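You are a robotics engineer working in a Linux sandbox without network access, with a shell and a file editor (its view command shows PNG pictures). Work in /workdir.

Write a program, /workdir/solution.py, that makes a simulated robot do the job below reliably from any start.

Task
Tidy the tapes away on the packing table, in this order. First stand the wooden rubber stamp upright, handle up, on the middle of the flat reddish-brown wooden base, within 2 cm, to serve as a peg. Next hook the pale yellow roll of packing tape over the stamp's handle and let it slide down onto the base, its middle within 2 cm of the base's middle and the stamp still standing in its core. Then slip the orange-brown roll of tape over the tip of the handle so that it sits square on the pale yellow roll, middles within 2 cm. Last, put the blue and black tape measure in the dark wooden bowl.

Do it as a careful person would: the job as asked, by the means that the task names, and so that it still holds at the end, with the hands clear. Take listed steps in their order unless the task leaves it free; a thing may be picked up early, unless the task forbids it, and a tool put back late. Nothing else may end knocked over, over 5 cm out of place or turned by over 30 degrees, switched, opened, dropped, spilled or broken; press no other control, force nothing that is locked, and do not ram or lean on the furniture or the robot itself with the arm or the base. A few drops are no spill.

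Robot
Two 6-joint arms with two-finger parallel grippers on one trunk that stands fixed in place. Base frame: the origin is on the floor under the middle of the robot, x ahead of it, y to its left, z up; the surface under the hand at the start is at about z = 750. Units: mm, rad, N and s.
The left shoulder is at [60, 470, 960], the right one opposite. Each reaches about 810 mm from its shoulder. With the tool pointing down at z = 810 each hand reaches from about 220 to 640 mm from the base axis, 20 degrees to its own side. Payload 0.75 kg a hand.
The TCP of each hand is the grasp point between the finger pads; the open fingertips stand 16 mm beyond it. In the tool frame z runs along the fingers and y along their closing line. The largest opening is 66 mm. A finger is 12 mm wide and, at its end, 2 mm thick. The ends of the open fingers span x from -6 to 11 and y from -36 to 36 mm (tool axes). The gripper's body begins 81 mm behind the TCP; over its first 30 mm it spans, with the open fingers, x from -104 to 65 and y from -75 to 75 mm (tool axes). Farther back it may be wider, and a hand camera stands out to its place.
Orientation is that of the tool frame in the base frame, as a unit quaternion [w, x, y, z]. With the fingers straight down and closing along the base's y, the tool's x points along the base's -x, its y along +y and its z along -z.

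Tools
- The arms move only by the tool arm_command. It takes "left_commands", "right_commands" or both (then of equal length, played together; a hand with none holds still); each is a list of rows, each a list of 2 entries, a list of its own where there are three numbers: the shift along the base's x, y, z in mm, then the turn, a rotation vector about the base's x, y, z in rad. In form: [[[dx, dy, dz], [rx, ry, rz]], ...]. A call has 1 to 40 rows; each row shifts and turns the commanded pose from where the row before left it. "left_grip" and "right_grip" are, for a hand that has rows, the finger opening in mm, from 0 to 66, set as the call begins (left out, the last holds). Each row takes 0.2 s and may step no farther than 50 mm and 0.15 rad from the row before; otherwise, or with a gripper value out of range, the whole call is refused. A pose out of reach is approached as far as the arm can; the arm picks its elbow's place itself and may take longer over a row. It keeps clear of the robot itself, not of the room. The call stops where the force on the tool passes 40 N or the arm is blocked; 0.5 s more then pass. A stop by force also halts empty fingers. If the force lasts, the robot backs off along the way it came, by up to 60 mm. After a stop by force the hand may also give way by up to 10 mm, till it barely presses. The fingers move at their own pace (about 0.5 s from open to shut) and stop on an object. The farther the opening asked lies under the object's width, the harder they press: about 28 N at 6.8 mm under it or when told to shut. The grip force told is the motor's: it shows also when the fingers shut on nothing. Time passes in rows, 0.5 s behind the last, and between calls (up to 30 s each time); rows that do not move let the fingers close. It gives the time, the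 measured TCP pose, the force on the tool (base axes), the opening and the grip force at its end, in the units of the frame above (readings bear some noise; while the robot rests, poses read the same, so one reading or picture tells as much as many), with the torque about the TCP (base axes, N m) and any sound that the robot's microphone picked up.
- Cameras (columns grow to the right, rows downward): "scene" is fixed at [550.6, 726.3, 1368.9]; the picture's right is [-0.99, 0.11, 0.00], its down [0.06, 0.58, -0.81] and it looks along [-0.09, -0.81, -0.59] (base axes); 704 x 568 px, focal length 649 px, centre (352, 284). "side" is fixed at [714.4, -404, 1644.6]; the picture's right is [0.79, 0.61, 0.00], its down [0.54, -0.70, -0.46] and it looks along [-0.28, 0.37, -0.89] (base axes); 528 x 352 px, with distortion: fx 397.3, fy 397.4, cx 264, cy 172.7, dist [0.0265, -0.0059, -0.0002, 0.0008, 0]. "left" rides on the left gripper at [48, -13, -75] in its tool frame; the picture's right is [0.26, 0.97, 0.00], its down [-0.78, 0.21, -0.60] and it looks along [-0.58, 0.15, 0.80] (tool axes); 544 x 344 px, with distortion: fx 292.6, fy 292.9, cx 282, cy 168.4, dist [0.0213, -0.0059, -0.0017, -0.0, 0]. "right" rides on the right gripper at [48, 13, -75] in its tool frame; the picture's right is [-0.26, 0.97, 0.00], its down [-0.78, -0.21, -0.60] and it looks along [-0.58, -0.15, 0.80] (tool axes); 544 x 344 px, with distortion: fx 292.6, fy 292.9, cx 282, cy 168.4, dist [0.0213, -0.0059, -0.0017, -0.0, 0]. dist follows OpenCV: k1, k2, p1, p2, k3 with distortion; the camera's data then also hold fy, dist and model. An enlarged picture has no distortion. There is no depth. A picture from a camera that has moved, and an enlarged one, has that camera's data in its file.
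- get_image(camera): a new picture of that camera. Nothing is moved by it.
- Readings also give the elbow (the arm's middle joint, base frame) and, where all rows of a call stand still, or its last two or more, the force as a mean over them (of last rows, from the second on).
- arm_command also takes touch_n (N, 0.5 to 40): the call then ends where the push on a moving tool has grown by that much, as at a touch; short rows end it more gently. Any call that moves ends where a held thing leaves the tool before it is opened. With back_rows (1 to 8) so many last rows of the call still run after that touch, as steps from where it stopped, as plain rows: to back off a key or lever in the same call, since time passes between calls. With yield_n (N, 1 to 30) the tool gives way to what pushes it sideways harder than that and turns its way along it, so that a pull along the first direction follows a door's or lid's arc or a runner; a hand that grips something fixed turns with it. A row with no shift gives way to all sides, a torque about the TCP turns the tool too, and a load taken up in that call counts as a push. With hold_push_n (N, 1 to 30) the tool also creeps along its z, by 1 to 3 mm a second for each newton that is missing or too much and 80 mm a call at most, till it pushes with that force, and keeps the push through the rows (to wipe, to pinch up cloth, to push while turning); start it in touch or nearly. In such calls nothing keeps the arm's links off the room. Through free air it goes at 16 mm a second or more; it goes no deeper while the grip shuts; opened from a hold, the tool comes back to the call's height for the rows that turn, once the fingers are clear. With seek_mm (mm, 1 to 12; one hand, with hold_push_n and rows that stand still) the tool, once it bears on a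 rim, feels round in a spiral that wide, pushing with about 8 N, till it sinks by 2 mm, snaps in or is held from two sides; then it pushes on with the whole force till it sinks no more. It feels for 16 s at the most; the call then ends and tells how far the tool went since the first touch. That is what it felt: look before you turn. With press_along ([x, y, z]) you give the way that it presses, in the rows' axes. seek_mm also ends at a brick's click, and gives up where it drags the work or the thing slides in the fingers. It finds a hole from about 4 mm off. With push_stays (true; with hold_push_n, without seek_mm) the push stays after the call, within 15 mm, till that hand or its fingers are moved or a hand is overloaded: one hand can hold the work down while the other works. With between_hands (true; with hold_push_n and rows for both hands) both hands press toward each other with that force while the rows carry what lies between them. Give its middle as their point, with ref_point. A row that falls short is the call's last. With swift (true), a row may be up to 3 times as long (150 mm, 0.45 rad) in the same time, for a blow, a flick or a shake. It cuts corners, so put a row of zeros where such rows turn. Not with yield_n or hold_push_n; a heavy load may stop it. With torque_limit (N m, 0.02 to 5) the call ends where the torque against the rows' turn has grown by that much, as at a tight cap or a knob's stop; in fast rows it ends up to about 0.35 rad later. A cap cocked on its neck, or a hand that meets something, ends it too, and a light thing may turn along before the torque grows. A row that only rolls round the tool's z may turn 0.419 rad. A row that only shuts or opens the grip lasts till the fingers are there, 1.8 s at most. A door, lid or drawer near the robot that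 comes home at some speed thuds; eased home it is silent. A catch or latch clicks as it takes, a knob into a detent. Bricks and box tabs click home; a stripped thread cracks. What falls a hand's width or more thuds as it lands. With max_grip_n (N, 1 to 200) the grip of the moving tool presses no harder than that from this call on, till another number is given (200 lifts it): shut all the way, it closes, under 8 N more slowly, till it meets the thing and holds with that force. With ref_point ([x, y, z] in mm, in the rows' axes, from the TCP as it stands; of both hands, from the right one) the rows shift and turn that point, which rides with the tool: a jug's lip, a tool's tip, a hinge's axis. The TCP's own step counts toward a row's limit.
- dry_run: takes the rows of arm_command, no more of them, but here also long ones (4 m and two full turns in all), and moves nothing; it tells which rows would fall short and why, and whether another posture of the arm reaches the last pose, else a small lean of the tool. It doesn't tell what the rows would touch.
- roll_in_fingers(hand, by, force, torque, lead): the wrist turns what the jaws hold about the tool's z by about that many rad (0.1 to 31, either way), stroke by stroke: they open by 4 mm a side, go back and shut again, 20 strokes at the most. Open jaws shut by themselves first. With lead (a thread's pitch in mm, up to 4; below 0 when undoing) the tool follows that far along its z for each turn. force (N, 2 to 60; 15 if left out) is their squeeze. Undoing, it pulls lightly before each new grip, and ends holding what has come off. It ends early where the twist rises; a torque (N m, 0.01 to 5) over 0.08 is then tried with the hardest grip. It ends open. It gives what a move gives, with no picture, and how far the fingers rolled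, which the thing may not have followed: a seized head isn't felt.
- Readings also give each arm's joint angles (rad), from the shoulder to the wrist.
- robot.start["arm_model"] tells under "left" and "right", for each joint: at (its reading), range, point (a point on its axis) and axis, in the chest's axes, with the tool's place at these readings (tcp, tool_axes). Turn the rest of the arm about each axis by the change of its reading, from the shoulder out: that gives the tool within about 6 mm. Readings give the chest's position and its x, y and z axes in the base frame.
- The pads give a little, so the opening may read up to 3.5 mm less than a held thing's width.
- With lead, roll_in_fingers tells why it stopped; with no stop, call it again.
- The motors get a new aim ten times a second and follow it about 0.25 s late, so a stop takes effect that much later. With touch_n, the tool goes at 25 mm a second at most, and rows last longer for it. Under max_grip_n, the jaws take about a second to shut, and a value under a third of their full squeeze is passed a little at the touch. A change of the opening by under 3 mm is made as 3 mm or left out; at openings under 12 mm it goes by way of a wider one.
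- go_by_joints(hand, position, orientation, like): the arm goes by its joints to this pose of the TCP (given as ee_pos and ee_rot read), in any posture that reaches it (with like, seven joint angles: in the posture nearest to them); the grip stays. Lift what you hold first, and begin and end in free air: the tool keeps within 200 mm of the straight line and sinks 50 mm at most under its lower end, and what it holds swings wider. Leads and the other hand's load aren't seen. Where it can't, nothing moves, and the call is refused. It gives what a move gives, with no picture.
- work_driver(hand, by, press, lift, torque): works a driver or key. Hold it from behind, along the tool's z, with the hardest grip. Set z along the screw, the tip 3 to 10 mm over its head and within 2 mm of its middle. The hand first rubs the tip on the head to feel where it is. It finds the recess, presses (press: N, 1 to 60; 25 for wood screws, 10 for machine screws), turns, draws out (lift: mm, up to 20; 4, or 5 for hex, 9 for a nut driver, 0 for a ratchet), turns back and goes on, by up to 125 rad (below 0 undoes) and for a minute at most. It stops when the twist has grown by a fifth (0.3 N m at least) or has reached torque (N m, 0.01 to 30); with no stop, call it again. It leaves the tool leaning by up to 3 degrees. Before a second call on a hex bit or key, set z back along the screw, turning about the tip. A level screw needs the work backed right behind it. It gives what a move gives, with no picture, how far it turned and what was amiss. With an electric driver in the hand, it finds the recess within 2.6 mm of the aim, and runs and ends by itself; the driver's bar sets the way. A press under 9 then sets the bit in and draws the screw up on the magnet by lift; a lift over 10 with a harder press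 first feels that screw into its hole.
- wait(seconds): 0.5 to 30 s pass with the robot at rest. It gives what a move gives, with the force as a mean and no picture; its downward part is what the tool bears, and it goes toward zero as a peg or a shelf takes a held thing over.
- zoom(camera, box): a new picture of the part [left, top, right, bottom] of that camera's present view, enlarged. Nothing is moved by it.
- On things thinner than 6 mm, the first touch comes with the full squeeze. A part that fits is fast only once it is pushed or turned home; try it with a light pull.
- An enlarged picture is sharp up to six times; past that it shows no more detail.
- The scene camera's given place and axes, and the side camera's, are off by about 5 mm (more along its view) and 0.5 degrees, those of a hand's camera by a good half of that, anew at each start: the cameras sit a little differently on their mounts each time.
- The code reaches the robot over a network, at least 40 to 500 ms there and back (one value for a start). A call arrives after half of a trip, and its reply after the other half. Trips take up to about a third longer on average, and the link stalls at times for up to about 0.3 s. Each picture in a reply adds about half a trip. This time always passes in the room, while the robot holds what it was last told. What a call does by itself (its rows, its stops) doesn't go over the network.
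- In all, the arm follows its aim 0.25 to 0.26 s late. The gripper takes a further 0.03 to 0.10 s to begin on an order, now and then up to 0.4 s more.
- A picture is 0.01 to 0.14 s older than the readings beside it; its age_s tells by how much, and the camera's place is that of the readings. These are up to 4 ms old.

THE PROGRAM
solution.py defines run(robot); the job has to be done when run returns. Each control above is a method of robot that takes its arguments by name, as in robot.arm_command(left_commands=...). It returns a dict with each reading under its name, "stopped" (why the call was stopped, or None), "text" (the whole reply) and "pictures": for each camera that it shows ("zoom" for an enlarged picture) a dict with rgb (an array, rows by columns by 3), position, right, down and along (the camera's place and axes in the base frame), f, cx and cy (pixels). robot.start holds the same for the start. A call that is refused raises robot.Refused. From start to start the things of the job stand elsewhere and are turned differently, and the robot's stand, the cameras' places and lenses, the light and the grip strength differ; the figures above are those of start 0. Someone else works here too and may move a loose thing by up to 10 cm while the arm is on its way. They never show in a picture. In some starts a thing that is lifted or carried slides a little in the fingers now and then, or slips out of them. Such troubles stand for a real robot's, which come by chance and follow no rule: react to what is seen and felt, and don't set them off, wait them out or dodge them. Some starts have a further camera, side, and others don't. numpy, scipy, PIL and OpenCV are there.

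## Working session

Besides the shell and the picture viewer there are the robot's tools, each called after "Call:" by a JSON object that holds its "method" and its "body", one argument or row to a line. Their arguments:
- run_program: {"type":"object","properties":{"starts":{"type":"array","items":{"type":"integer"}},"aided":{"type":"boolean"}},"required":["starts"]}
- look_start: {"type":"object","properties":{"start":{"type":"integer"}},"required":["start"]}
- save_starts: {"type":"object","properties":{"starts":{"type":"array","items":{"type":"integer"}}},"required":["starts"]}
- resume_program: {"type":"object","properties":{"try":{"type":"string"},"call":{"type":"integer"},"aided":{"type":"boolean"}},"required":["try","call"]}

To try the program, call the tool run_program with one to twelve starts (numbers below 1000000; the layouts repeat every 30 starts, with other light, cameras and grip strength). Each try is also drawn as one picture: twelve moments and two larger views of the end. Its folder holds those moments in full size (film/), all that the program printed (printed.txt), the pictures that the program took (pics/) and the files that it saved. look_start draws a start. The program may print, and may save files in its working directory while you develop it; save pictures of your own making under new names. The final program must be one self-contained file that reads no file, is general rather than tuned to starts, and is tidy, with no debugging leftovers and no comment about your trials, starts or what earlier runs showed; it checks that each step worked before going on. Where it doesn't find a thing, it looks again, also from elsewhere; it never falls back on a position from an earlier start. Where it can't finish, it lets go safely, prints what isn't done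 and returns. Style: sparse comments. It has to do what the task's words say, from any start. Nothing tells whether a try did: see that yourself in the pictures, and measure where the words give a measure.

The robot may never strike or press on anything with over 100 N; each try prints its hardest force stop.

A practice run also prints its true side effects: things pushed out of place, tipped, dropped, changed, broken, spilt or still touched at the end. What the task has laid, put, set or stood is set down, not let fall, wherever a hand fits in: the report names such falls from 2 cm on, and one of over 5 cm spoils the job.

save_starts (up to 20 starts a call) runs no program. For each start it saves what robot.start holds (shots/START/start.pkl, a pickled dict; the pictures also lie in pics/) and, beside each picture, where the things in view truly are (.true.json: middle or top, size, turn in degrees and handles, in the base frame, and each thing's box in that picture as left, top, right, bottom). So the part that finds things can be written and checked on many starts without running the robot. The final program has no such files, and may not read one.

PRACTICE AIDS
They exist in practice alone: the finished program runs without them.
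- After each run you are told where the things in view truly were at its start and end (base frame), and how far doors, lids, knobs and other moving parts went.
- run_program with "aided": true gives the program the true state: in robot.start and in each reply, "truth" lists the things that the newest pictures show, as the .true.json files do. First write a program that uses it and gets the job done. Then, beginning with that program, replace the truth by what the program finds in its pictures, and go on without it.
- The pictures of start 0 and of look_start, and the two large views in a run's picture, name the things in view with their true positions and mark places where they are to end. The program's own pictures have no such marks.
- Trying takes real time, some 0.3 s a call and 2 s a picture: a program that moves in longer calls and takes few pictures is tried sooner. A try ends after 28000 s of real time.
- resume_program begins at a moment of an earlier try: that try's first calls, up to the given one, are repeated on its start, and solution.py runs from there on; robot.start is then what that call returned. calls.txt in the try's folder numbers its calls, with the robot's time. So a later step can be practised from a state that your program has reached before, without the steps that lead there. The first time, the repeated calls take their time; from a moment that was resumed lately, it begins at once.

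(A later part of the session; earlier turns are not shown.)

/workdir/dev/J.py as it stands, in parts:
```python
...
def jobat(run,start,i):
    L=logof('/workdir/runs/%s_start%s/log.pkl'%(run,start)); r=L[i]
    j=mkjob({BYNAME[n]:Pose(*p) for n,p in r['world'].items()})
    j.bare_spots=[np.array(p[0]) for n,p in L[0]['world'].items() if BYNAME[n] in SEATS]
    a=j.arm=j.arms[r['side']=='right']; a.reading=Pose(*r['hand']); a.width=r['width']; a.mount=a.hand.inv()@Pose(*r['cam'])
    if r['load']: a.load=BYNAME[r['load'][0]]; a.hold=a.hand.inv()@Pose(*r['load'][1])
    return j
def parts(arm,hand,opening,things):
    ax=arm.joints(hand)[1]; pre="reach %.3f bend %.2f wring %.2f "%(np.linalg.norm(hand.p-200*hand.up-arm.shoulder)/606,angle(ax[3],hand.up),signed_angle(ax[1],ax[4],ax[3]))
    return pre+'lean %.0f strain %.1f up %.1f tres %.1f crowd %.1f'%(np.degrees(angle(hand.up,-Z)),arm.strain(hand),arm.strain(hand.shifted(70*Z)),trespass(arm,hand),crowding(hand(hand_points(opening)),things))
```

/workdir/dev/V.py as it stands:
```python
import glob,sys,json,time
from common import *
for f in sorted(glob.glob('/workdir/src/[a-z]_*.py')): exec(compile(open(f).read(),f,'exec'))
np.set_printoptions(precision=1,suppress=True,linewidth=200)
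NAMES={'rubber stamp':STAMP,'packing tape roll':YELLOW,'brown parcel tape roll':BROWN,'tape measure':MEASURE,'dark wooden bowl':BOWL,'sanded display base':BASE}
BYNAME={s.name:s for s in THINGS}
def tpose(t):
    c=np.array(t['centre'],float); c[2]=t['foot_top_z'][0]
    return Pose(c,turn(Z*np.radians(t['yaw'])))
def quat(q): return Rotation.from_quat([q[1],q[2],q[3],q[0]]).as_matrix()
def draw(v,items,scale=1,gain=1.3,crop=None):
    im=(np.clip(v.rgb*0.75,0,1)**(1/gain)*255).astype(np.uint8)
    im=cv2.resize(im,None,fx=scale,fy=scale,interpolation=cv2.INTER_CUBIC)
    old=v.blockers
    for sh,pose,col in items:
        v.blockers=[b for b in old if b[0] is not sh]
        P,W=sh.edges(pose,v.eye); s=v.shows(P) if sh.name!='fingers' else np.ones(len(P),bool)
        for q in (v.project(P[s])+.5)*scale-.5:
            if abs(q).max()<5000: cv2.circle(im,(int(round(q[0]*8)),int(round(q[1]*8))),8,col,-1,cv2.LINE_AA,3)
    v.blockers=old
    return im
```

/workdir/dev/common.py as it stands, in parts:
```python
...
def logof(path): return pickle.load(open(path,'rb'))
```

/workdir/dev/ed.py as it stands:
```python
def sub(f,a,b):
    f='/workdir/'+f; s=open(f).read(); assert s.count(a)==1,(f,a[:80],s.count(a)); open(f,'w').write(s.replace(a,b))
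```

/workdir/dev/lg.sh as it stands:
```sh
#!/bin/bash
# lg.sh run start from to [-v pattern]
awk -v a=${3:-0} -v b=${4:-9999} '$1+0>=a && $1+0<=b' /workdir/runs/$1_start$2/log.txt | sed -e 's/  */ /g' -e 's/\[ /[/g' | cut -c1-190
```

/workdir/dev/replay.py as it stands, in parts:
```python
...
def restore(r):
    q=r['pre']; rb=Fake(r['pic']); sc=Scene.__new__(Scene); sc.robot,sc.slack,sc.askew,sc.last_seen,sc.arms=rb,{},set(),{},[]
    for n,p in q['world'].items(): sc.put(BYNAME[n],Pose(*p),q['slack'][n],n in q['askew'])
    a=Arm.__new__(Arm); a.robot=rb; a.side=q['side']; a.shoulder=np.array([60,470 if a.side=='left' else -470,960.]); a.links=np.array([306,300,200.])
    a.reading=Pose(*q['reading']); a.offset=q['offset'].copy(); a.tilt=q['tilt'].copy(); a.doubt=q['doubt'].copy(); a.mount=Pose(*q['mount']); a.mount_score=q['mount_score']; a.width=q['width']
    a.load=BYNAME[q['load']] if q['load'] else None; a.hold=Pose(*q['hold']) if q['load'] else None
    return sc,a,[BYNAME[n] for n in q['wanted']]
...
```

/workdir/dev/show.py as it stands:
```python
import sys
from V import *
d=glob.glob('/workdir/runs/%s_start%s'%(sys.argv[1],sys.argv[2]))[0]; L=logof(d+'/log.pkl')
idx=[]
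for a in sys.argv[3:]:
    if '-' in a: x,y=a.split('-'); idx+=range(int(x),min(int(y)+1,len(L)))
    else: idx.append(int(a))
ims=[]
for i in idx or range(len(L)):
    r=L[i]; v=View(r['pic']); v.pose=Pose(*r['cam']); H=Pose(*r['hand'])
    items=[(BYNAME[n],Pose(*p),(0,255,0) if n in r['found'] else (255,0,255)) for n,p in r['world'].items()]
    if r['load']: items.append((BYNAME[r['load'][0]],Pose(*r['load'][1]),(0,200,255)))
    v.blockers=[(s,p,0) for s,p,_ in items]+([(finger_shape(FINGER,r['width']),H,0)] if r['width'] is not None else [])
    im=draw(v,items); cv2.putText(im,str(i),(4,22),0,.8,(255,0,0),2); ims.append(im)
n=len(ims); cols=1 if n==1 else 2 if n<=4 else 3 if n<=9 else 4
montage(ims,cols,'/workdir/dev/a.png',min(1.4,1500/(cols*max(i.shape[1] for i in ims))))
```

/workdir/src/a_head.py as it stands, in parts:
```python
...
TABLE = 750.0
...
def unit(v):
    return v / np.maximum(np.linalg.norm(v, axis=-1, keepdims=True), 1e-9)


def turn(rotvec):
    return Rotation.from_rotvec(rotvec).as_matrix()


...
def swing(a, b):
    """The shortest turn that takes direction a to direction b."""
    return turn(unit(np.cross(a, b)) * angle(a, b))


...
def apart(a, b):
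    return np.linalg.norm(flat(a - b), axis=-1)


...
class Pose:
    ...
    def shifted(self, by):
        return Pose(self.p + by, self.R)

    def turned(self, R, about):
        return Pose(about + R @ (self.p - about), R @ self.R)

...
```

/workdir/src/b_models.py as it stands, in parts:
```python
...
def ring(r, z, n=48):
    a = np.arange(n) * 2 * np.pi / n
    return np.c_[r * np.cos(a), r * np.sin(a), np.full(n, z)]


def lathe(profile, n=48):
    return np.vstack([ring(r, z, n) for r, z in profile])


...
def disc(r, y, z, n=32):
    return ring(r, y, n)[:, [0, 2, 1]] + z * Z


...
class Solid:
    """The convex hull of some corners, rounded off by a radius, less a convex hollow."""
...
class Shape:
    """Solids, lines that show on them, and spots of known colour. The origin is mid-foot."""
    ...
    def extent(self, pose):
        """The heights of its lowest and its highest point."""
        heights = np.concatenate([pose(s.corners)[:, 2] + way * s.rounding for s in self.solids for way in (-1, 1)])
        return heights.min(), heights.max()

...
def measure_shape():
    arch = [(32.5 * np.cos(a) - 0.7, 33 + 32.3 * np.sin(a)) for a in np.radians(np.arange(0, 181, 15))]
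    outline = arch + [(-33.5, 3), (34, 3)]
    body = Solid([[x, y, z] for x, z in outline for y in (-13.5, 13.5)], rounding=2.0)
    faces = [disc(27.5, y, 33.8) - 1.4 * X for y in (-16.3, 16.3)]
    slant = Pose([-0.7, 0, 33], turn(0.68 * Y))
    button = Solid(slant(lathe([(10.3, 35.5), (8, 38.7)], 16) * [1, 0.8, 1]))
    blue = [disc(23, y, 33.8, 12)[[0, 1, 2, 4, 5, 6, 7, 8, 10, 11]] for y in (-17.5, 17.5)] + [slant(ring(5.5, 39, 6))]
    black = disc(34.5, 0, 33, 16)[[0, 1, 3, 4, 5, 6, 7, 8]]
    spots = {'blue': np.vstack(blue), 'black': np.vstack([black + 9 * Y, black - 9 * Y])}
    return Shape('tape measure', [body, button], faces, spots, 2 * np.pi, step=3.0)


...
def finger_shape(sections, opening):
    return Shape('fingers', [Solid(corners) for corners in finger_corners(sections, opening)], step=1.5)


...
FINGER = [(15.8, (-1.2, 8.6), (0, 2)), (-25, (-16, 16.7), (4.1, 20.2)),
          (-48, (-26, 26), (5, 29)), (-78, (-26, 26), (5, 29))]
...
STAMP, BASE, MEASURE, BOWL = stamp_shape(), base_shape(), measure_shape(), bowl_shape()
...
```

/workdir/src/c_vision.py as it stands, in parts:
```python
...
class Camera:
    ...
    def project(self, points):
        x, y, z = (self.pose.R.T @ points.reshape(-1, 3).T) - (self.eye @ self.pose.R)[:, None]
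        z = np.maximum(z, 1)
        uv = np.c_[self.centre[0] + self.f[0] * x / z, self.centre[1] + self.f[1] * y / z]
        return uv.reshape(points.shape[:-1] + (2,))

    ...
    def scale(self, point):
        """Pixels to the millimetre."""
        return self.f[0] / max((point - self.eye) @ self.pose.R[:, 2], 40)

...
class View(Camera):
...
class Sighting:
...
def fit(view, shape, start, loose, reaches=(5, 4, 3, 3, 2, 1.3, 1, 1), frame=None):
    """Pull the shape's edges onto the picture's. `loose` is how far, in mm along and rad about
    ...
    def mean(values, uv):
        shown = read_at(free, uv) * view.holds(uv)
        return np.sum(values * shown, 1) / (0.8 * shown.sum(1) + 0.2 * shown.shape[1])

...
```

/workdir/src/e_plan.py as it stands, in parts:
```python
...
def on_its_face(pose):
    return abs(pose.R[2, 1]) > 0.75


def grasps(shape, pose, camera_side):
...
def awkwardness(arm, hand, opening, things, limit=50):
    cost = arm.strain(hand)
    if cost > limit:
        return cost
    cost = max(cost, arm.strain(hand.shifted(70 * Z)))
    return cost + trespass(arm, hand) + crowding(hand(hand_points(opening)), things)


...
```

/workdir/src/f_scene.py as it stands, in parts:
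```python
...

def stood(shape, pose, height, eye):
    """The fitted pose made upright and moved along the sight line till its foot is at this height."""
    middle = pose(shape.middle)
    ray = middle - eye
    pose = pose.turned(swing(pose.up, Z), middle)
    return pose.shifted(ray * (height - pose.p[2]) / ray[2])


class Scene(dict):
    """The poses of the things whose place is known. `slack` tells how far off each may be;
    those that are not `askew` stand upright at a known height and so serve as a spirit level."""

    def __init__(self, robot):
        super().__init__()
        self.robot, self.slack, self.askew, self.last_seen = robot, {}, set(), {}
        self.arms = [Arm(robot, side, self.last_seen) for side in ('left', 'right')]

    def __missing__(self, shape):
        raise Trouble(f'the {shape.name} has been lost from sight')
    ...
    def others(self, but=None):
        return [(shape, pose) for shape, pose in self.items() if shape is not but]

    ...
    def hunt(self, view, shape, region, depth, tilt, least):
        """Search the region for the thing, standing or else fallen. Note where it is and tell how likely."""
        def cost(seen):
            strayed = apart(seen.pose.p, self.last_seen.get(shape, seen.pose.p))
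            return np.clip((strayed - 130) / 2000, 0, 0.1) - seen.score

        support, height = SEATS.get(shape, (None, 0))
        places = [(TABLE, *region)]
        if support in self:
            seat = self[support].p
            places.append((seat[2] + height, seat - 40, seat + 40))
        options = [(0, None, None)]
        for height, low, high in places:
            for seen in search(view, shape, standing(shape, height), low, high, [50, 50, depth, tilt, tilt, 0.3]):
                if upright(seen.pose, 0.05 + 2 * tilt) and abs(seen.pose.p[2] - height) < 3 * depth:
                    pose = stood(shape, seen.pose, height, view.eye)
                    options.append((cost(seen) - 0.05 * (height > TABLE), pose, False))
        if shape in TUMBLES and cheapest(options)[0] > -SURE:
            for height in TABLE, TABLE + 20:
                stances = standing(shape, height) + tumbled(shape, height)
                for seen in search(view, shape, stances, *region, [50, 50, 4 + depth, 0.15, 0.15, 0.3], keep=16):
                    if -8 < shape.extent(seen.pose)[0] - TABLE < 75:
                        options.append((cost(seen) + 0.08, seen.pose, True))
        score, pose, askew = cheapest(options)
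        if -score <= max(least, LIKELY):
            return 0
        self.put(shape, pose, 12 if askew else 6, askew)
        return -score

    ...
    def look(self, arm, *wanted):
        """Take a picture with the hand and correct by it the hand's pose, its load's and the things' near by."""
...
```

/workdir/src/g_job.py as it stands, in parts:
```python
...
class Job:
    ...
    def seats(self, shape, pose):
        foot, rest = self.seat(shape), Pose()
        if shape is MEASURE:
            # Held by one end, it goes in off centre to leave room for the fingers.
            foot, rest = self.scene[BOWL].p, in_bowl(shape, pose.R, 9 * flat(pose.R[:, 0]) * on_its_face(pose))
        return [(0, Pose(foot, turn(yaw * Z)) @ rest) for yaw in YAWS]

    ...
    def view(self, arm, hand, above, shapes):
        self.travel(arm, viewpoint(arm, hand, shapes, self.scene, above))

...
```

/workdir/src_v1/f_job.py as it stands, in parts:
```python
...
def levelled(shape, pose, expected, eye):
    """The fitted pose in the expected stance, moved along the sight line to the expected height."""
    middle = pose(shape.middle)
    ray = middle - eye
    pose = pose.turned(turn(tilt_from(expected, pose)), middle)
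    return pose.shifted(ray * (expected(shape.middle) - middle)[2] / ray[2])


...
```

View /workdir/dev/a.png

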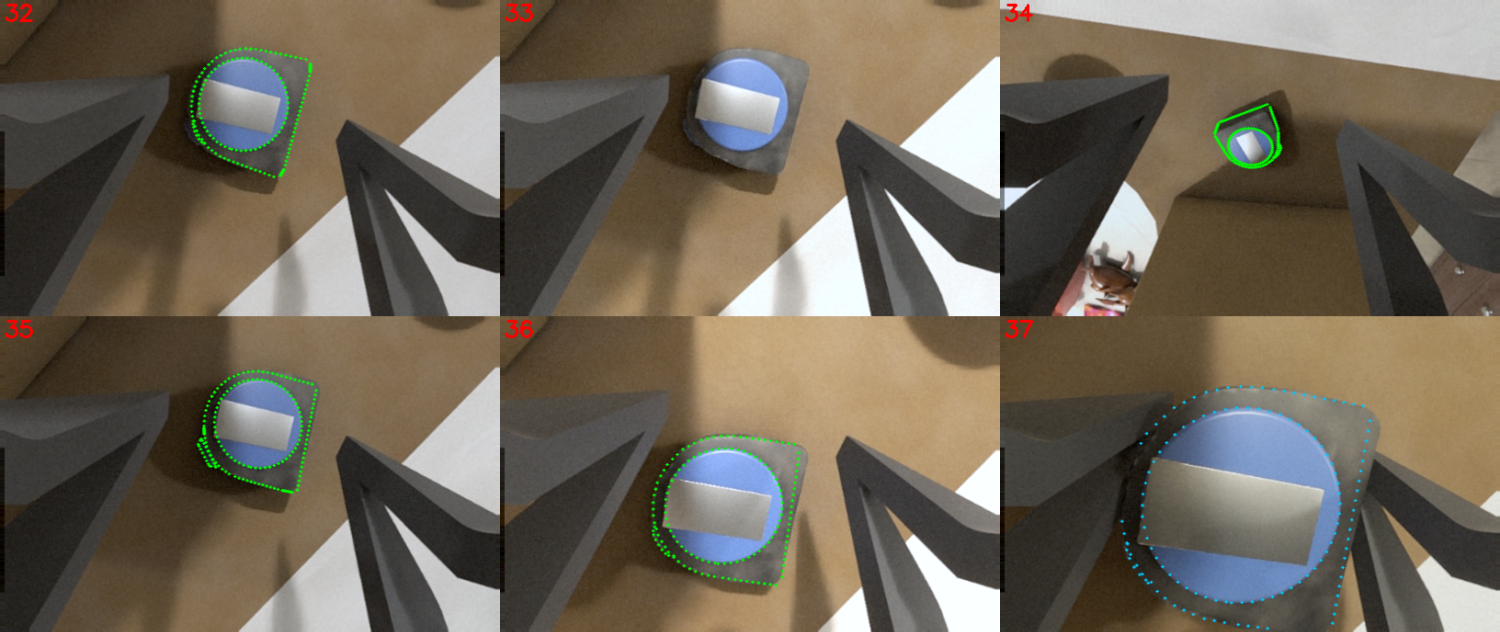

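```bash
cd /workdir/dev; export OMP_NUM_THREADS=1; cat > t21.py <<'E'
from J import *
j=jobat('020',146,32); a=j.arm; sc=j.scene; th=sc.others(MEASURE); P=sc[MEASURE]; print(P(MEASURE.middle),P.R[2],MEASURE.extent(P))
S=j.seats(MEASURE,P)
G=sorted([(g.cost+awkwardness(a,P@g.hand,g.opening,th),i,g) for i,g in enumerate(grasps(MEASURE,P,-1))])
for c,_,g in G[:5]:
    o=sorted([(awkwardness(a,s@g.hand,70,th),parts(a,s@g.hand,70,th)) for c,s in S])
    print('%.1f'%c,parts(a,P@g.hand,g.opening,th),'\n     | %.1f'%o[0][0],o[0][1])
print(S[0][1].p-sc[BOWL].p,MEASURE.extent(S[0][1]))
from replay import restore
import V
r=logof('/workdir/runs/020_start146/log.pkl')[33]; sc,a,w=restore(r)
_s=V.search
def search(view,shape,st,*x,**k):
    o=_s(view,shape,st,*x,**k); print(len(st)); 
    for s in o: print('   ',s.pose(shape.middle),s.pose.R[2],'%.2f/%.2f/%.2f %.2f'%(s.outline,s.colour,s.in_view,s.score),shape.extent(s.pose)[0].round(0))
    return o
V.search=search
sc.look(a,*w)
E
python t21.py
```

```text
[542.4 425.7 761.1] [ 0.   1.  -0.3] (np.float64(736.5248557667591), np.float64(786.7639498287972))
46.0 reach 0.755 bend 0.96 wring -1.08 lean 47 strain 1.9 up 1.3 tres 1.1 crowd 41.5 
     | 20.9 reach 0.904 bend 1.24 wring 0.88 lean 47 strain 0.8 up 0.7 tres 0.0 crowd 20.1
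47.3 reach 0.770 bend 0.96 wring -0.93 lean 41 strain 1.0 up 0.7 tres 1.9 crowd 43.1 
     | 20.9 reach 0.889 bend 1.14 wring 0.81 lean 41 strain 0.5 up 0.5 tres 0.0 crowd 20.4
48.1 reach 0.744 bend 0.99 wring -1.24 lean 53 strain 4.2 up 2.8 tres 1.8 crowd 40.3 
     | 22.7 reach 0.917 bend 1.35 wring 0.96 lean 53 strain 1.7 up 1.4 tres 0.0 crowd 21.1
48.2 reach 0.904 bend 1.39 wring -0.16 lean 18 strain 0.3 up 0.4 tres 6.4 crowd 41.3 
     | 24.1 reach 0.857 bend 0.89 wring 0.29 lean 18 strain 0.0 up 0.0 tres 0.1 crowd 24.0
48.2 reach 0.904 bend 1.39 wring -0.16 lean 18 strain 0.3 up 0.4 tres 6.4 crowd 41.3 
     | 24.1 reach 0.857 bend 0.89 wring 0.29 lean 18 strain 0.0 up 0.0 tres 0.1 crowd 24.0
[-24.9  -7.2  60.7] (np.float64(775.5788174757054), np.float64(825.8179115377435))
24
    [548.4 435.2 770.1] [0. 0. 1.] 0.42/0.48/0.97 0.29 736.0
    [538.7 421.8 780.9] [-0.  0.  1.] 0.35/0.59/1.00 0.27 748.0
    [540.2 426.6 781.4] [0.  0.1 1. ] 0.27/0.71/1.00 0.23 747.0
    [550.4 436.7 771.5] [-0.  0.  1.] 0.43/0.48/0.89 0.29 738.0
    [559.3 429.6 782.5] [-0. -0.  1.] 0.24/0.53/0.88 0.17 749.0
    [420.9 520.1 784.2] [ 0. -0.  1.] 0.52/0.45/0.33 0.19 749.0
24
168
    [545.2 427.3 759.1] [ 0. -1. -0.] 0.59/0.83/0.98 0.54 742.0
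    [544.3 427.7 759.3] [ 0.1  1.  -0.1] 0.63/0.89/1.00 0.60 740.0
    [545.6 427.  759.1] [-0. -1. -0.] 0.59/0.81/0.98 0.53 742.0
    [545.1 427.5 758.7] [ 0.   1.  -0.1] 0.65/0.89/1.00 0.61 741.0
    [545.3 426.4 759.2] [-0. -1. -0.] 0.60/0.85/0.98 0.55 743.0
    [546.5 427.4 759.2] [-0.1  1.  -0.1] 0.58/0.78/1.00 0.51 740.0
    [544.3 427.3 759.2] [-0.  -1.   0.1] 0.56/0.87/1.00 0.52 739.0
    [547.1 427.1 758.9] [-0.1  1.  -0. ] 0.54/0.81/0.97 0.49 741.0
    [544.  427.8 759.5] [ 0.1 -1.   0. ] 0.54/0.88/1.00 0.51 739.0
    [546.1 426.4 759.5] [-0.1  1.   0. ] 0.56/0.83/1.00 0.51 738.0
    [545.3 427.4 759. ] [-0. -1.  0.] 0.56/0.86/1.00 0.52 742.0
    [544.8 425.1 759.1] [ 0.1 -1.   0. ] 0.63/0.83/1.00 0.57 741.0
    [544.2 425.1 759.4] [ 0.1 -1.   0. ] 0.57/0.82/1.00 0.52 739.0
    [547.2 427.1 759.1] [-0.1  1.  -0.1] 0.54/0.77/0.96 0.47 741.0
    [546.5 426.5 759.2] [-0.1  1.  -0. ] 0.54/0.83/0.97 0.49 740.0
    [547.  426.5 758.7] [-0.1  1.   0. ] 0.56/0.80/1.00 0.50 740.0
168
    [545.3 427.3 783. ] [ 0.1 -1.  -0. ] 0.37/0.74/1.00 0.32 765.0
    [542.2 427.6 779.1] [-0.   1.  -0.1] 0.41/0.72/1.00 0.34 760.0
    [548.6 435.4 785.4] [ 0.1  1.  -0.1] 0.41/0.53/0.91 0.30 766.0
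    [545.4 432.9 786.5] [-0.1 -1.  -0.1] 0.35/0.61/0.93 0.28 766.0
    [547.7 431.7 780.9] [-0.1 -1.  -0.1] 0.41/0.67/0.94 0.33 761.0
    [548.5 432.5 784.9] [-0. -1. -0.] 0.36/0.63/0.93 0.29 768.0
    [545.7 434.  788.3] [ 0.   1.  -0.1] 0.37/0.59/0.92 0.28 770.0
    [547.9 432.7 785.4] [ 0. -1.  0.] 0.38/0.58/0.96 0.29 767.0
    [549.6 432.7 781.8] [ 0.1  1.  -0. ] 0.38/0.62/0.97 0.30 762.0
    [547.9 432.  782.5] [-0.  -1.  -0.1] 0.36/0.69/0.95 0.30 765.0
    [548.4 431.1 780.9] [-0.   1.  -0.1] 0.42/0.76/0.96 0.37 762.0
    [547.9 431.1 778.9] [-0.1  1.  -0. ] 0.35/0.68/0.94 0.29 761.0
    [549.6 431.1 786.8] [ 0.   1.  -0.1] 0.35/0.64/0.96 0.28 769.0
    [549.3 431.2 786.8] [-0.1 -1.   0.1] 0.39/0.62/0.96 0.30 767.0
    [548.1 433.4 782.2] [ 0.1 -1.  -0. ] 0.43/0.61/0.93 0.33 763.0
    [549.4 431.1 781. ] [ 0.  1. -0.] 0.36/0.69/0.92 0.30 764.0
```

```bash
cd /workdir/dev; export OMP_NUM_THREADS=1; cat > t28.py <<'E'
from replay import *
ims=[]
for run,start,i in ('020',146,32),('020',146,36),('018',7,45),('018',7,46):
    r=logof('/workdir/runs/%s_start%s/log.pkl'%(run,start))[i]; v=View(r['pic']); v.pose=Pose(*r['cam']); v.blockers=[(finger_shape(FINGER,r['width']),Pose(*r['hand']),1.5)]
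    P=Pose(*r['world']['tape measure']); P=P.turned(swing(P.R[:,1]*np.sign(P.R[2,1]),Z),P(MEASURE.middle))
    s=max((fit(v,MEASURE,P.shifted(d*unit(P(MEASURE.middle)-v.eye)),[30,30,10,.03,.03,.2]) for d in (-10,-5,0,5,10)),key=lambda s:s.match)
    print(s.pose(MEASURE.middle),r['truth']['tape measure']['centre'],s.outline,s.pose.R[2])
    c=v.project(s.pose(MEASURE.middle)); k=int(round(7/v.scale(s.pose(MEASURE.middle))))
    im=draw(v,[(MEASURE,s.pose,(0,255,0))],k,1.8); im=np.pad(im,((400,400),(400,400),(0,0))); x,y=(c*k).astype(int)+400
    ims.append(im[y-340:y+340,x-360:x+360])
cv2.imwrite('a.png',np.vstack([np.hstack(ims[:2]),np.hstack(ims[2:])])[...,::-1])
E
python t28.py
```

```text
[544.9 427.5 765.3] [547.0, 429.0, 766.0] 0.5808671291889765 [-0.  1. -0.]
[552.  434.8 768.4] [547.0, 429.0, 766.0] 0.6762518506879022 [0. 1. 0.]
[368.2 160.8 769.4] [361.0, 166.0, 766.0] 0.7002336797648355 [0.1 1.  0. ]
[366.4 160.9 769.4] [361.0, 166.0, 766.0] 0.7741000063042149 [-0.  1. -0.]
```

View /workdir/dev/a.png

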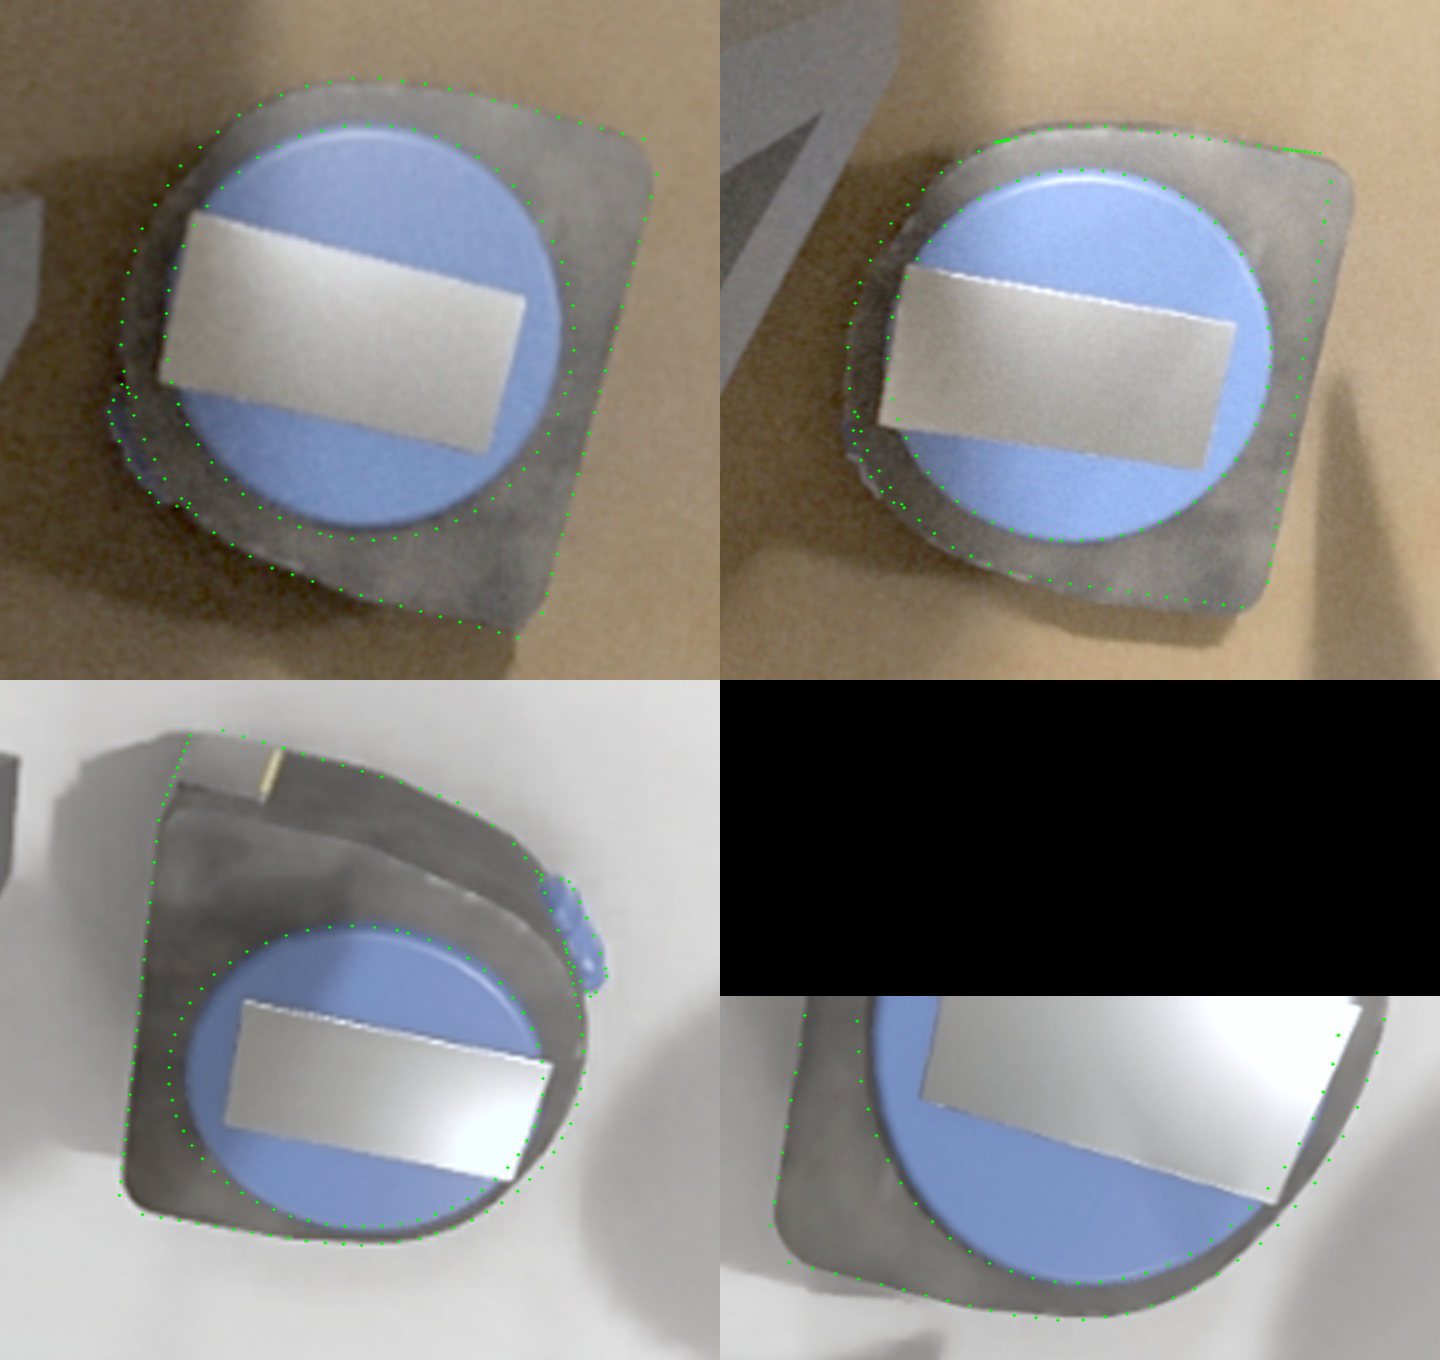

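```bash
cd /workdir/dev; export OMP_NUM_THREADS=1; cat > t29.py <<'E'
from replay import *
def mk(p):
    arch = [(p['rx'] * np.cos(a) +p['cx'], p['cz'] + p['rz'] * np.sin(a)) for a in np.radians(np.arange(0, 181, 15))]
    outline = arch + [(p['x0'], p['z0']), (p['x1'], p['z0'])]
    body = Solid([[x, y, z] for x, z in outline for y in (-13.5, 13.5)], rounding=2.0)
    faces = [disc(p['dr'], y, p['dz']) +p['dx'] * X for y in (-p['dy'], p['dy'])]
    slant = Pose([-0.7, 0, 33], turn(0.68 * Y))
    button = Solid(slant(lathe([(10.3, 35.5), (8, p['bt'])], 16) * [1, 0.8, 1]))
    s=Shape('tape measure', [body, button], faces, {}, 2 * np.pi, step=3.0); return s
p=dict(rx=32.5,cx=-.7,cz=33,rz=32.3,x0=-33.5,x1=34,z0=3,dr=26.3,dz=34.3,dx=-1.4,dy=16.3,bt=38.7)
D=[]
for d in sorted(glob.glob('/workdir/runs/018_start7')+glob.glob('/workdir/runs/020_start*')+glob.glob('/workdir/runs/016_start*')):
    k=0
    for i,r in enumerate(logof(d+'/log.pkl')):
        if r['side'] and not r['load'] and 'tape measure' in r['found'] and 'tape measure' in r['pre']['wanted']:
            P=Pose(*r['world']['tape measure']); fl=on_its_face(P)
            if apart(P.p,r['world'].get('bowl',[P.p*0])[0])<60 or (k>=2 and not fl): continue
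            k+=1
            v=View(r['pic']); v.pose=Pose(*r['cam']); v.blockers=[(finger_shape(FINGER,r['width']),Pose(*r['hand']),1.5)]
            if fl: P=P.turned(swing(P.R[:,1]*np.sign(P.R[2,1]),Z),P(MEASURE.middle))
            D.append([v,P,fl])
print(len(D),sum(x[2] for x in D))
def ev(p,upd=False):
    s=mk(p); o=[]
    for x in D:
        v,P,fl=x
        f=max((fit(v,s,P.shifted(d*unit(P(s.middle)-v.eye)),[30,30,10,.02,.02,.2],(2,1.3,1,1)) for d in ((-6,-3,0,3,6) if upd else (0,))),key=lambda f:f.outline); o.append(f.outline)
        if upd: x[1]=f.pose
    o=np.array(o); fl=np.array([x[2] for x in D]); return o[fl].mean()+2*o[~fl].mean(),o[fl].mean(),o[~fl].mean()
print('old',ev(dict(p,dr=27.5,dz=33.8),True))
for step in .8,.5,.5,.3:
    best=ev(p,True); best=ev(p)
    for k in p:
        for sg in 1,-1:
            q=dict(p); q[k]=round(q[k]+sg*step,2); e=ev(q)
            if e[0]>best[0]+.002: p,best=q,e; break
    print(np.round(best,3).tolist(),p,flush=True)
E
timeout 570 python t29.py
```

```text
37 7
old (np.float64(2.153574769506952), np.float64(0.6223357467897551), np.float64(0.7656195113585983))
[2.303, 0.749, 0.777] {'rx': 32.5, 'cx': -0.7, 'cz': 33, 'rz': 32.3, 'x0': -33.5, 'x1': 34, 'z0': 2.2, 'dr': 26.3, 'dz': 34.3, 'dx': -2.2, 'dy': 16.3, 'bt': 38.7}
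[2.341, 0.752, 0.795] {'rx': 32.5, 'cx': -0.7, 'cz': 33, 'rz': 31.8, 'x0': -33.5, 'x1': 34, 'z0': 2.2, 'dr': 26.3, 'dz': 34.3, 'dx': -2.2, 'dy': 15.8, 'bt': 38.2}
[2.379, 0.782, 0.799] {'rx': 32.5, 'cx': -0.2, 'cz': 32.5, 'rz': 31.3, 'x0': -33.5, 'x1': 34, 'z0': 2.2, 'dr': 26.3, 'dz': 34.3, 'dx': -2.2, 'dy': 15.8, 'bt': 38.2}
[2.391, 0.794, 0.798] {'rx': 32.5, 'cx': -0.2, 'cz': 32.5, 'rz': 31.3, 'x0': -33.5, 'x1': 34, 'z0': 2.2, 'dr': 26.3, 'dz': 34.3, 'dx': -2.2, 'dy': 15.8, 'bt': 38.2}
```

```bash
cd /workdir/dev; export OMP_NUM_THREADS=1; python - <<'E'
from ed import sub
sub('src/b_models.py','''(32.5 * np.cos(a) - 0.7, 33 + 32.3 * np.sin(a))''','''(32.5 * np.cos(a) - 0.2, 32.5 + 31.3 * np.sin(a))''')
sub('src/b_models.py','''[(-33.5, 3), (34, 3)]''','''[(-33.5, 2.2), (34, 2.2)]''')
sub('src/b_models.py','''[disc(27.5, y, 33.8) - 1.4 * X for y in (-16.3, 16.3)]''','''[disc(26.3, y, 34.3) - 2.2 * X for y in (-15.8, 15.8)]''')
sub('src/b_models.py','''(8, 38.7)''','''(8, 38.2)''')
sub('src/b_models.py','''    blue = [disc(23, y, 33.8, 12)[[0, 1, 2, 4, 5, 6, 7, 8, 10, 11]] for y in (-17.5, 17.5)] + [slant(ring(5.5, 39, 6))]
    black = disc(34.5, 0, 33, 16)[[0, 1, 3, 4, 5, 6, 7, 8]]
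    spots = {'blue': np.vstack(blue), 'black': np.vstack([black + 9 * Y, black - 9 * Y])}
''','''    blue = [np.delete(disc(22, y, 34.3, 12), [3, 9], 0) - 2.2 * X for y in (-17, 17)] + [slant(ring(5.5, 38.5, 6))]
    black = [disc(34, y, 32.3, 16)[[0, 1, 3, 4, 5, 6, 7, 8]] for y in (-9, 9)]
    spots = {'blue': np.vstack(blue), 'black': np.vstack(black)}
''')
sub('src/f_scene.py','''def stood(shape, pose, height, eye):
    """The fitted pose made upright and moved along the sight line till its foot is at this height."""
    middle = pose(shape.middle)
    ray = middle - eye
    pose = pose.turned(swing(pose.up, Z), middle)
    return pose.shifted(ray * (height - pose.p[2]) / ray[2])
''','''def levelled(shape, pose, axis, height, eye):
    """The fitted pose with this axis made vertical, moved along the sight line till it rests at this height."""
    middle = pose(shape.middle)
    ray = middle - eye
    pose = pose.turned(swing(axis, np.sign(axis[2]) * Z), middle)
    return pose.shifted(ray * (height - shape.extent(pose)[0]) / ray[2])
''')
sub('src/f_scene.py','''stood(shape, seen.pose, height, view.eye)''','''levelled(shape, seen.pose, seen.pose.up, height, view.eye)''')
sub('src/f_scene.py','''                    if -8 < shape.extent(seen.pose)[0] - TABLE < 75:
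''','''                    gap, across = shape.extent(seen.pose)[0] - TABLE, seen.pose.R[:, 1]
                    if shape is MEASURE and abs(across[2]) > 0.95 and -20 < gap < 9:
                        options.append((cost(seen), levelled(shape, seen.pose, across, TABLE, view.eye), False))
                    elif -12 < gap < 75:
''')
sub('src/f_scene.py','''those that are not `askew` stand upright at a known height and so serve as a spirit level.''','''those that are not `askew` rest level at a known height and so serve as a spirit level.''')
E
./lg.sh 020 158 0 400 | awk '$1+0>=108' | cut -c1-170 | grep -v "^... TRUE.*tilt 0 foot 750" | head -70; python show.py 020 158 24-32
```

```text
108 hunt tape 0.5256847021709192 tape ~91 [488 387 784]
108 #25 bowl 0.91/0.97/0.19 tape ~ 0.81/1.00/0.44 | dtilt [2.3 1.6 -0.2] doff [-5.7 9.3 6.2]
108 PICK tape measure
109 mv l 3 [0 0 0] -> [538.6 346.1 930.5] F [19 -4 1] w 65.9 
110 mv l 7 [-69 76 -64] -> [468. 420.3 872.1] F [17 -3 -2] w 65.9 
111 mv l 2 [7 -4 12] -> [470.1 418.4 878.6] F [0 1 -7] w 65.9 
112 #26 bowl 0.84/0.81/0.76 tape ~ 0.69/0.98/1.00 | dtilt [-1.5 -0.5 -0.7] doff [3.3 3.7 1.6]
113 mv l 3 [0 0 0] -> [471.1 418.1 880. ] F [0 1 -6] w 65.9 
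114 mv l 4 [23 -32 -28] -> [497. 388. 865.6] F [-17 3 0] w 65.9 
115 mv l 2 [-3 0 -21] -> [498.3 387.5 849.8] F [5 0 6] w 65.9 
116 #27 bowl 0.80/0.81/0.74 tape ~ 0.63/0.99/0.81 | dtilt [-0. 0.5 -0.3] doff [-0.1 1.5 -2.5]
117 mv l 7 [-3 -6 -52] -> [494.7 381.3 796.7] F [3 0 5] w 65.9 
118 mv l 3 [0 0 0] -> [494.9 381. 796.1] F [-7 2 5] w 32.0 
118 TRUE tape [489, 384, 783] yaw 138 tilt 1 foot 750
119 mv l 5 [9 -1 50] -> [493.8 381.2 821.6] F [-2 1 -12] w 32.0 
119 TRUE tape [488, 384, 809] yaw 138 tilt 1 foot 775
120 #28 | dtilt [0. 0. 0.] doff [0. 0. 0.]
120 load [3.2 0. 11.5] d [0. 0. 0.] tilt 86.5 0.42/0.63/0.58
120 PLACE left bowl
121 mv l 5 [-2 0 62] -> [495.2 380.7 882.9] F [-1 0 -12] w 32.0 
121 TRUE tape [489, 384, 870] yaw 139 tilt 1 foot 836
122 mv l 31 [-21 -181 -16] -> [478.6 201.3 883.7] F [-14 8 -3] w 31.6 
122 TRUE tape [480, 192, 871] yaw -86 tilt 1 foot 836
123 mv l 2 [1 0 11] -> [478.9 199.6 877. ] F [20 -13 -4] w 31.6 
123 TRUE tape [480, 189, 865] yaw -86 tilt 2 foot 830
124 #29 bowl 0.73/0.83/0.34 | dtilt [-2. 1.1 -0.1] doff [1.7 0.9 20.2]
124 load [1.6 -0. 14.7] d [-1.6 -0. 3.2] tilt 79.3 0.45/0.94/0.71 REL dist 133 err [15.9 3.6 17.9] true tilt 2
125 mv l 9 [103 87 -27] -> [580. 285.9 866.4] F [-24 6 -3] w 31.6 
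125 TRUE tape [581, 275, 854] yaw -85 tilt 9 foot 814
126 mv l 2 [-1 -1 -14] -> [583.1 285.7 856.9] F [2 0 2] w 31.6 
126 TRUE tape [584, 275, 845] yaw -85 tilt 10 foot 805
127 #30 | dtilt [0. 0. 0.] doff [0. 0. 0.]
127 load [3.1 -1.3 13.5] d [1.5 -1.3 -1.2] tilt 79.2 0.79/0.92/0.63
128 mv l 3 [3 3 21] -> [582.3 288.4 852.1] F [26 -7 -6] w 31.6 
128 TRUE tape [582, 277, 840] yaw -83 tilt 16 foot 797
129 mv l 8 [-7 1 -76] -> [581.2 286.3 813.9] F [2 0 12] w 31.6 
129 TRUE tape [580, 274, 802] yaw -83 tilt 17 foot 758
130 mv l 2 [4 -2 17] -> [581.1 286.2 813.7] F [17 -4 3] w 31.6 
130 TROUBLE the tape measure came down on something
130 RECOVER
131 mv l 8 [4 -1 85] -> [580. 287.1 872.9] F [-2 0 -12] w 31.6 
131 TRUE tape [580, 275, 861] yaw -83 tilt 17 foot 817
131 PLACE left bowl
132 mv l 10 [-65 23 -9] -> [519.1 309. 875.7] F [21 -6 -6] w 31.6 
132 TRUE tape [515, 299, 863] yaw -121 tilt 15 foot 822
133 mv l 40 [28 -2 3] -> [548.1 307.5 875.5] F [23 -11 -5] w 31.6 
133 TRUE tape [557, 309, 870] yaw 38 tilt 19 foot 825
134 mv l 12 [4 0 -2] -> [550. 306.9 874.2] F [9 -4 -8] w 31.6 
134 TRUE tape [560, 303, 868] yaw 6 tilt 18 foot 824
135 mv l 2 [0 1 0] -> [550.8 307. 875.2] F [22 -10 -6] w 31.6 
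135 TRUE tape [561, 302, 869] yaw 6 tilt 19 foot 825
136 mv l 2 [-3 2 -32] -> [550.5 308.8 865.5] F [4 -2 4] w 31.6 
136 TRUE tape [561, 304, 859] yaw 7 tilt 19 foot 815
137 #31 bowl 0.90/0.68/0.25 | dtilt [0.3 4.3 1. ] doff [14.6 -6.3 -18.1]
137 load [3.6 -1.9 12.7] d [0.5 -0.6 -0.8] tilt 77.6 0.81/0.98/0.59 REL dist 30 err [6. 6.1 -2.4] true tilt 19
138 mv l 3 [5 -3 44] -> [550.6 308.3 881.5] F [-2 0 -12] w 31.6 
138 TRUE tape [561, 304, 876] yaw 7 tilt 19 foot 832
139 mv l 4 [4 -24 0] -> [559. 285.3 885.6] F [20 -9 -6] w 31.6 
139 TRUE tape [569, 277, 883] yaw 8 tilt 28 foot 836
140 mv l 2 [-3 3 -36] -> [556.6 286.4 872.4] F [5 -2 5] w 31.6 
140 TRUE tape [567, 278, 869] yaw 8 tilt 28 foot 822
141 #32 | dtilt [0. 0. 0.] doff [0. 0. 0.]
141 load [5.2 -1.7 11.6] d [1.5 0.3 -1.1] tilt 90.7 0.80/0.97/0.57
142 mv l 2 [4 -3 0] -> [557.3 284.3 868.1] F [-17 7 -3] w 31.6 
142 TRUE tape [568, 277, 864] yaw 8 tilt 25 foot 818
143 mv l 8 [-3 0 -56] -> [558.6 285.1 817.2] F [3 -2 3] w 31.6 
143 TRUE tape [568, 276, 813] yaw 7 tilt 25 foot 767
144 #33 | dtilt [0. 0. 0.] doff [0. 0. 0.]
144 load [3.7 -1.3 12.7] d [-1.5 0.3 1.1] tilt 87.2 0.81/0.98/0.59
145 mv l 5 [1 3 -16] -> [559.4 284.9 804.9] F [2 -1 6] w 31.6 
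```

View /workdir/dev/a.png

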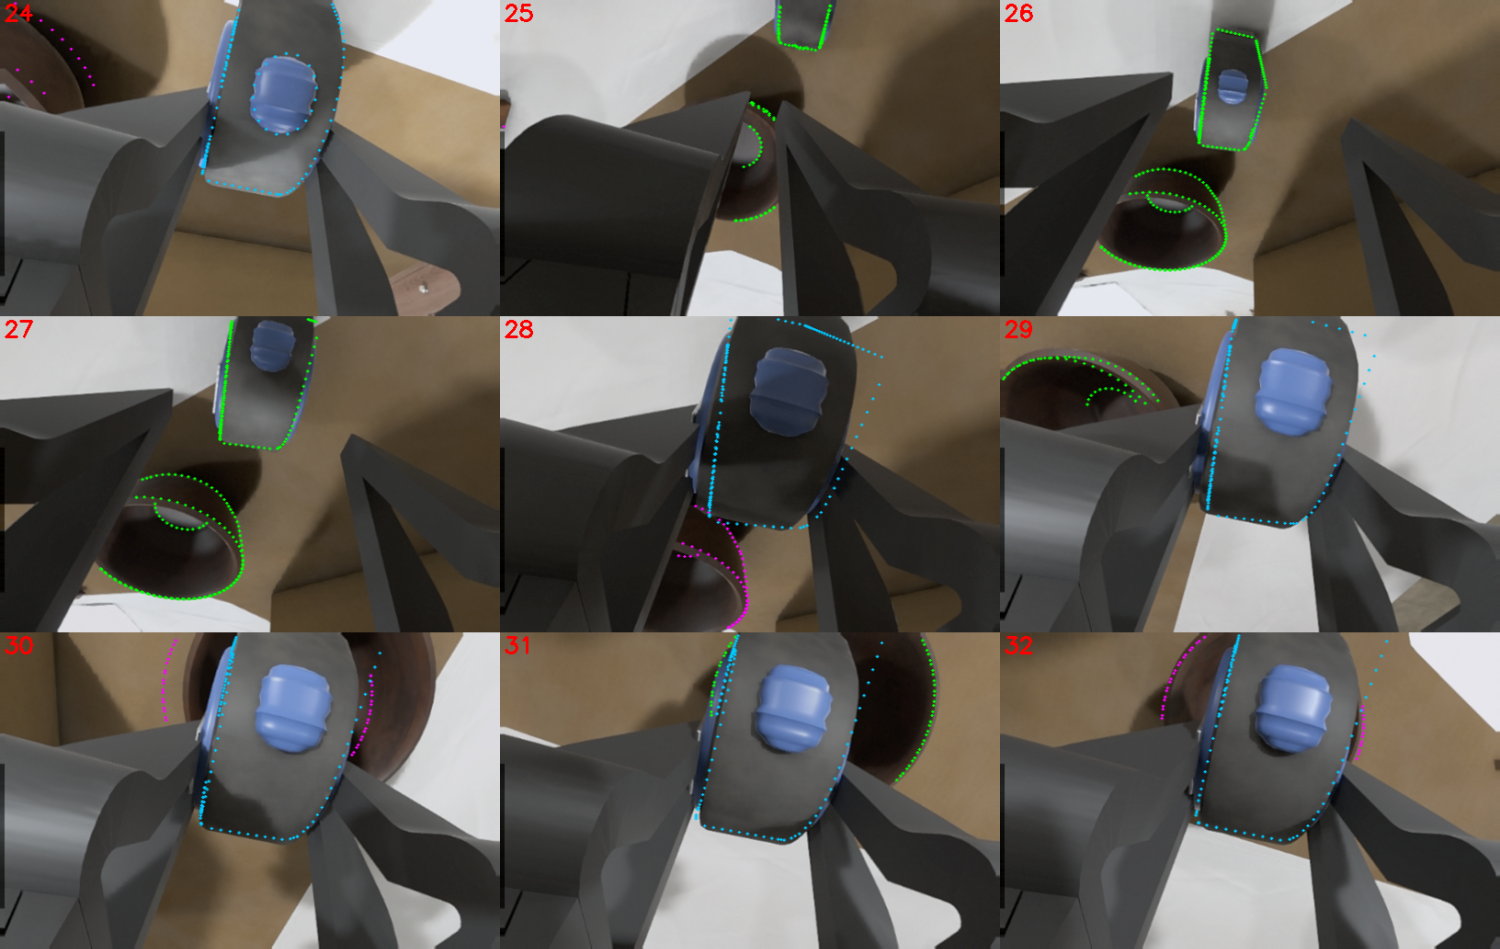

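```bash
cd /workdir/dev; export OMP_NUM_THREADS=1; python t26.py 020 158 29 bowl | cut -c1-120
```

```text
spread [ 7.5  7.3  7.2  2.6  2.6 17.2]
true diff [2.9 7.2 0.2]
  [ 3.4  2.5 -2.8  1.4  3.4  4.7] 0.60/0.78/0.37 m 0.58 chi 3.0 [1.2 0.8 2. ]
  [ 5.2  3.3 -6.3 -0.2  0.6  8. ] 0.53/0.79/0.38 m 0.50 chi 2.0 [1.5 1.  2.2]
  [ 23.1  14.7 -17.1   3.1  -4.6   5.6] 0.69/0.83/0.34 m 0.67 chi 26.5 [1.5 1.1 2.4]
  [ 23.3  14.8 -17.3   3.   -4.8   6.5] 0.70/0.84/0.35 m 0.68 chi 27.3 [1.5 1.1 2.4]
  [ 25.3  20.4 -27.    4.   -4.4   5.8] 0.62/0.83/0.36 m 0.60 chi 42.9 [1.7 1.2 2.5]
  [ 21.1  17.3 -22.    0.5  -2.1   9.2] 0.67/0.74/0.36 m 0.63 chi 26.3 [1.7 1.2 2.5]
  [ 28.8  16.8 -18.9  11.3  -4.7   8.5] 0.67/0.83/0.32 m 0.65 chi 51.9 [1.7 1.1 2.6]
  [ 28.1  16.2 -19.    9.8  -2.4  11.1] 0.61/0.84/0.32 m 0.59 chi 42.9 [1.9 1.2 2.8]
  [ 25.4  18.8 -28.2  -1.   -3.9   5.5] 0.68/0.74/0.37 m 0.64 chi 42.2 [1.4 1.  2.2]
  [ 27.9  16.6 -17.4  11.8  -4.3  10.9] 0.66/0.82/0.30 m 0.64 chi 47.7 [2.2 1.3 3.1]
  [ 22.4  18.2 -11.   16.9  -9.4   7.9] 0.67/0.79/0.24 m 0.64 chi 59.3 [4.7 2.  6.8]
  [ 29.7  23.8 -17.4  14.4  -2.6   8.6] 0.86/0.80/0.23 m 0.82 chi 56.1 [5.1 2.7 7.4]
  [ 29.1  17.2 -19.1  11.9  -4.4   5.6] 0.65/0.82/0.30 m 0.62 chi 52.8 [1.9 1.2 2.8]
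  [ 22.8  14.4 -10.   13.1  -2.8  12.5] 0.71/0.78/0.28 m 0.68 chi 42.0 [2.3 1.3 3.4]
  [ 23.6  15.  -17.8   3.1  -4.9   6.9] 0.71/0.84/0.35 m 0.68 chi 28.3 [1.5 1.1 2.3]
* [ 28.3  23.  -15.5  14.6  -1.9   8.8] 0.87/0.79/0.22 m 0.83 chi 55.0 [5.2 2.7 7.6]
  [ 28.6  28.1 -22.6  18.2   2.    7.3] 0.68/0.80/0.24 m 0.65 chi 86.0 [4.7 2.7 7.4]
  [ 28.   27.8 -15.9  16.9  -4.2   6.8] 0.77/0.69/0.22 m 0.71 chi 66.9 [5.2 2.8 7.7]
  [ 23.9  14.8 -11.9  12.5  -2.7  10.8] 0.68/0.81/0.29 m 0.65 chi 42.9 [1.9 1.2 2.9]
  [21.  18.9 -2.2 17.  -3.   7.5] 0.87/0.79/0.20 m 0.83 chi 54.9 [5.5 2.8 8.4]
  [ 28.4  25.6 -20.2  11.   -7.2   7.6] 0.72/0.68/0.24 m 0.67 chi 47.3 [4.3 2.1 6.2]
```

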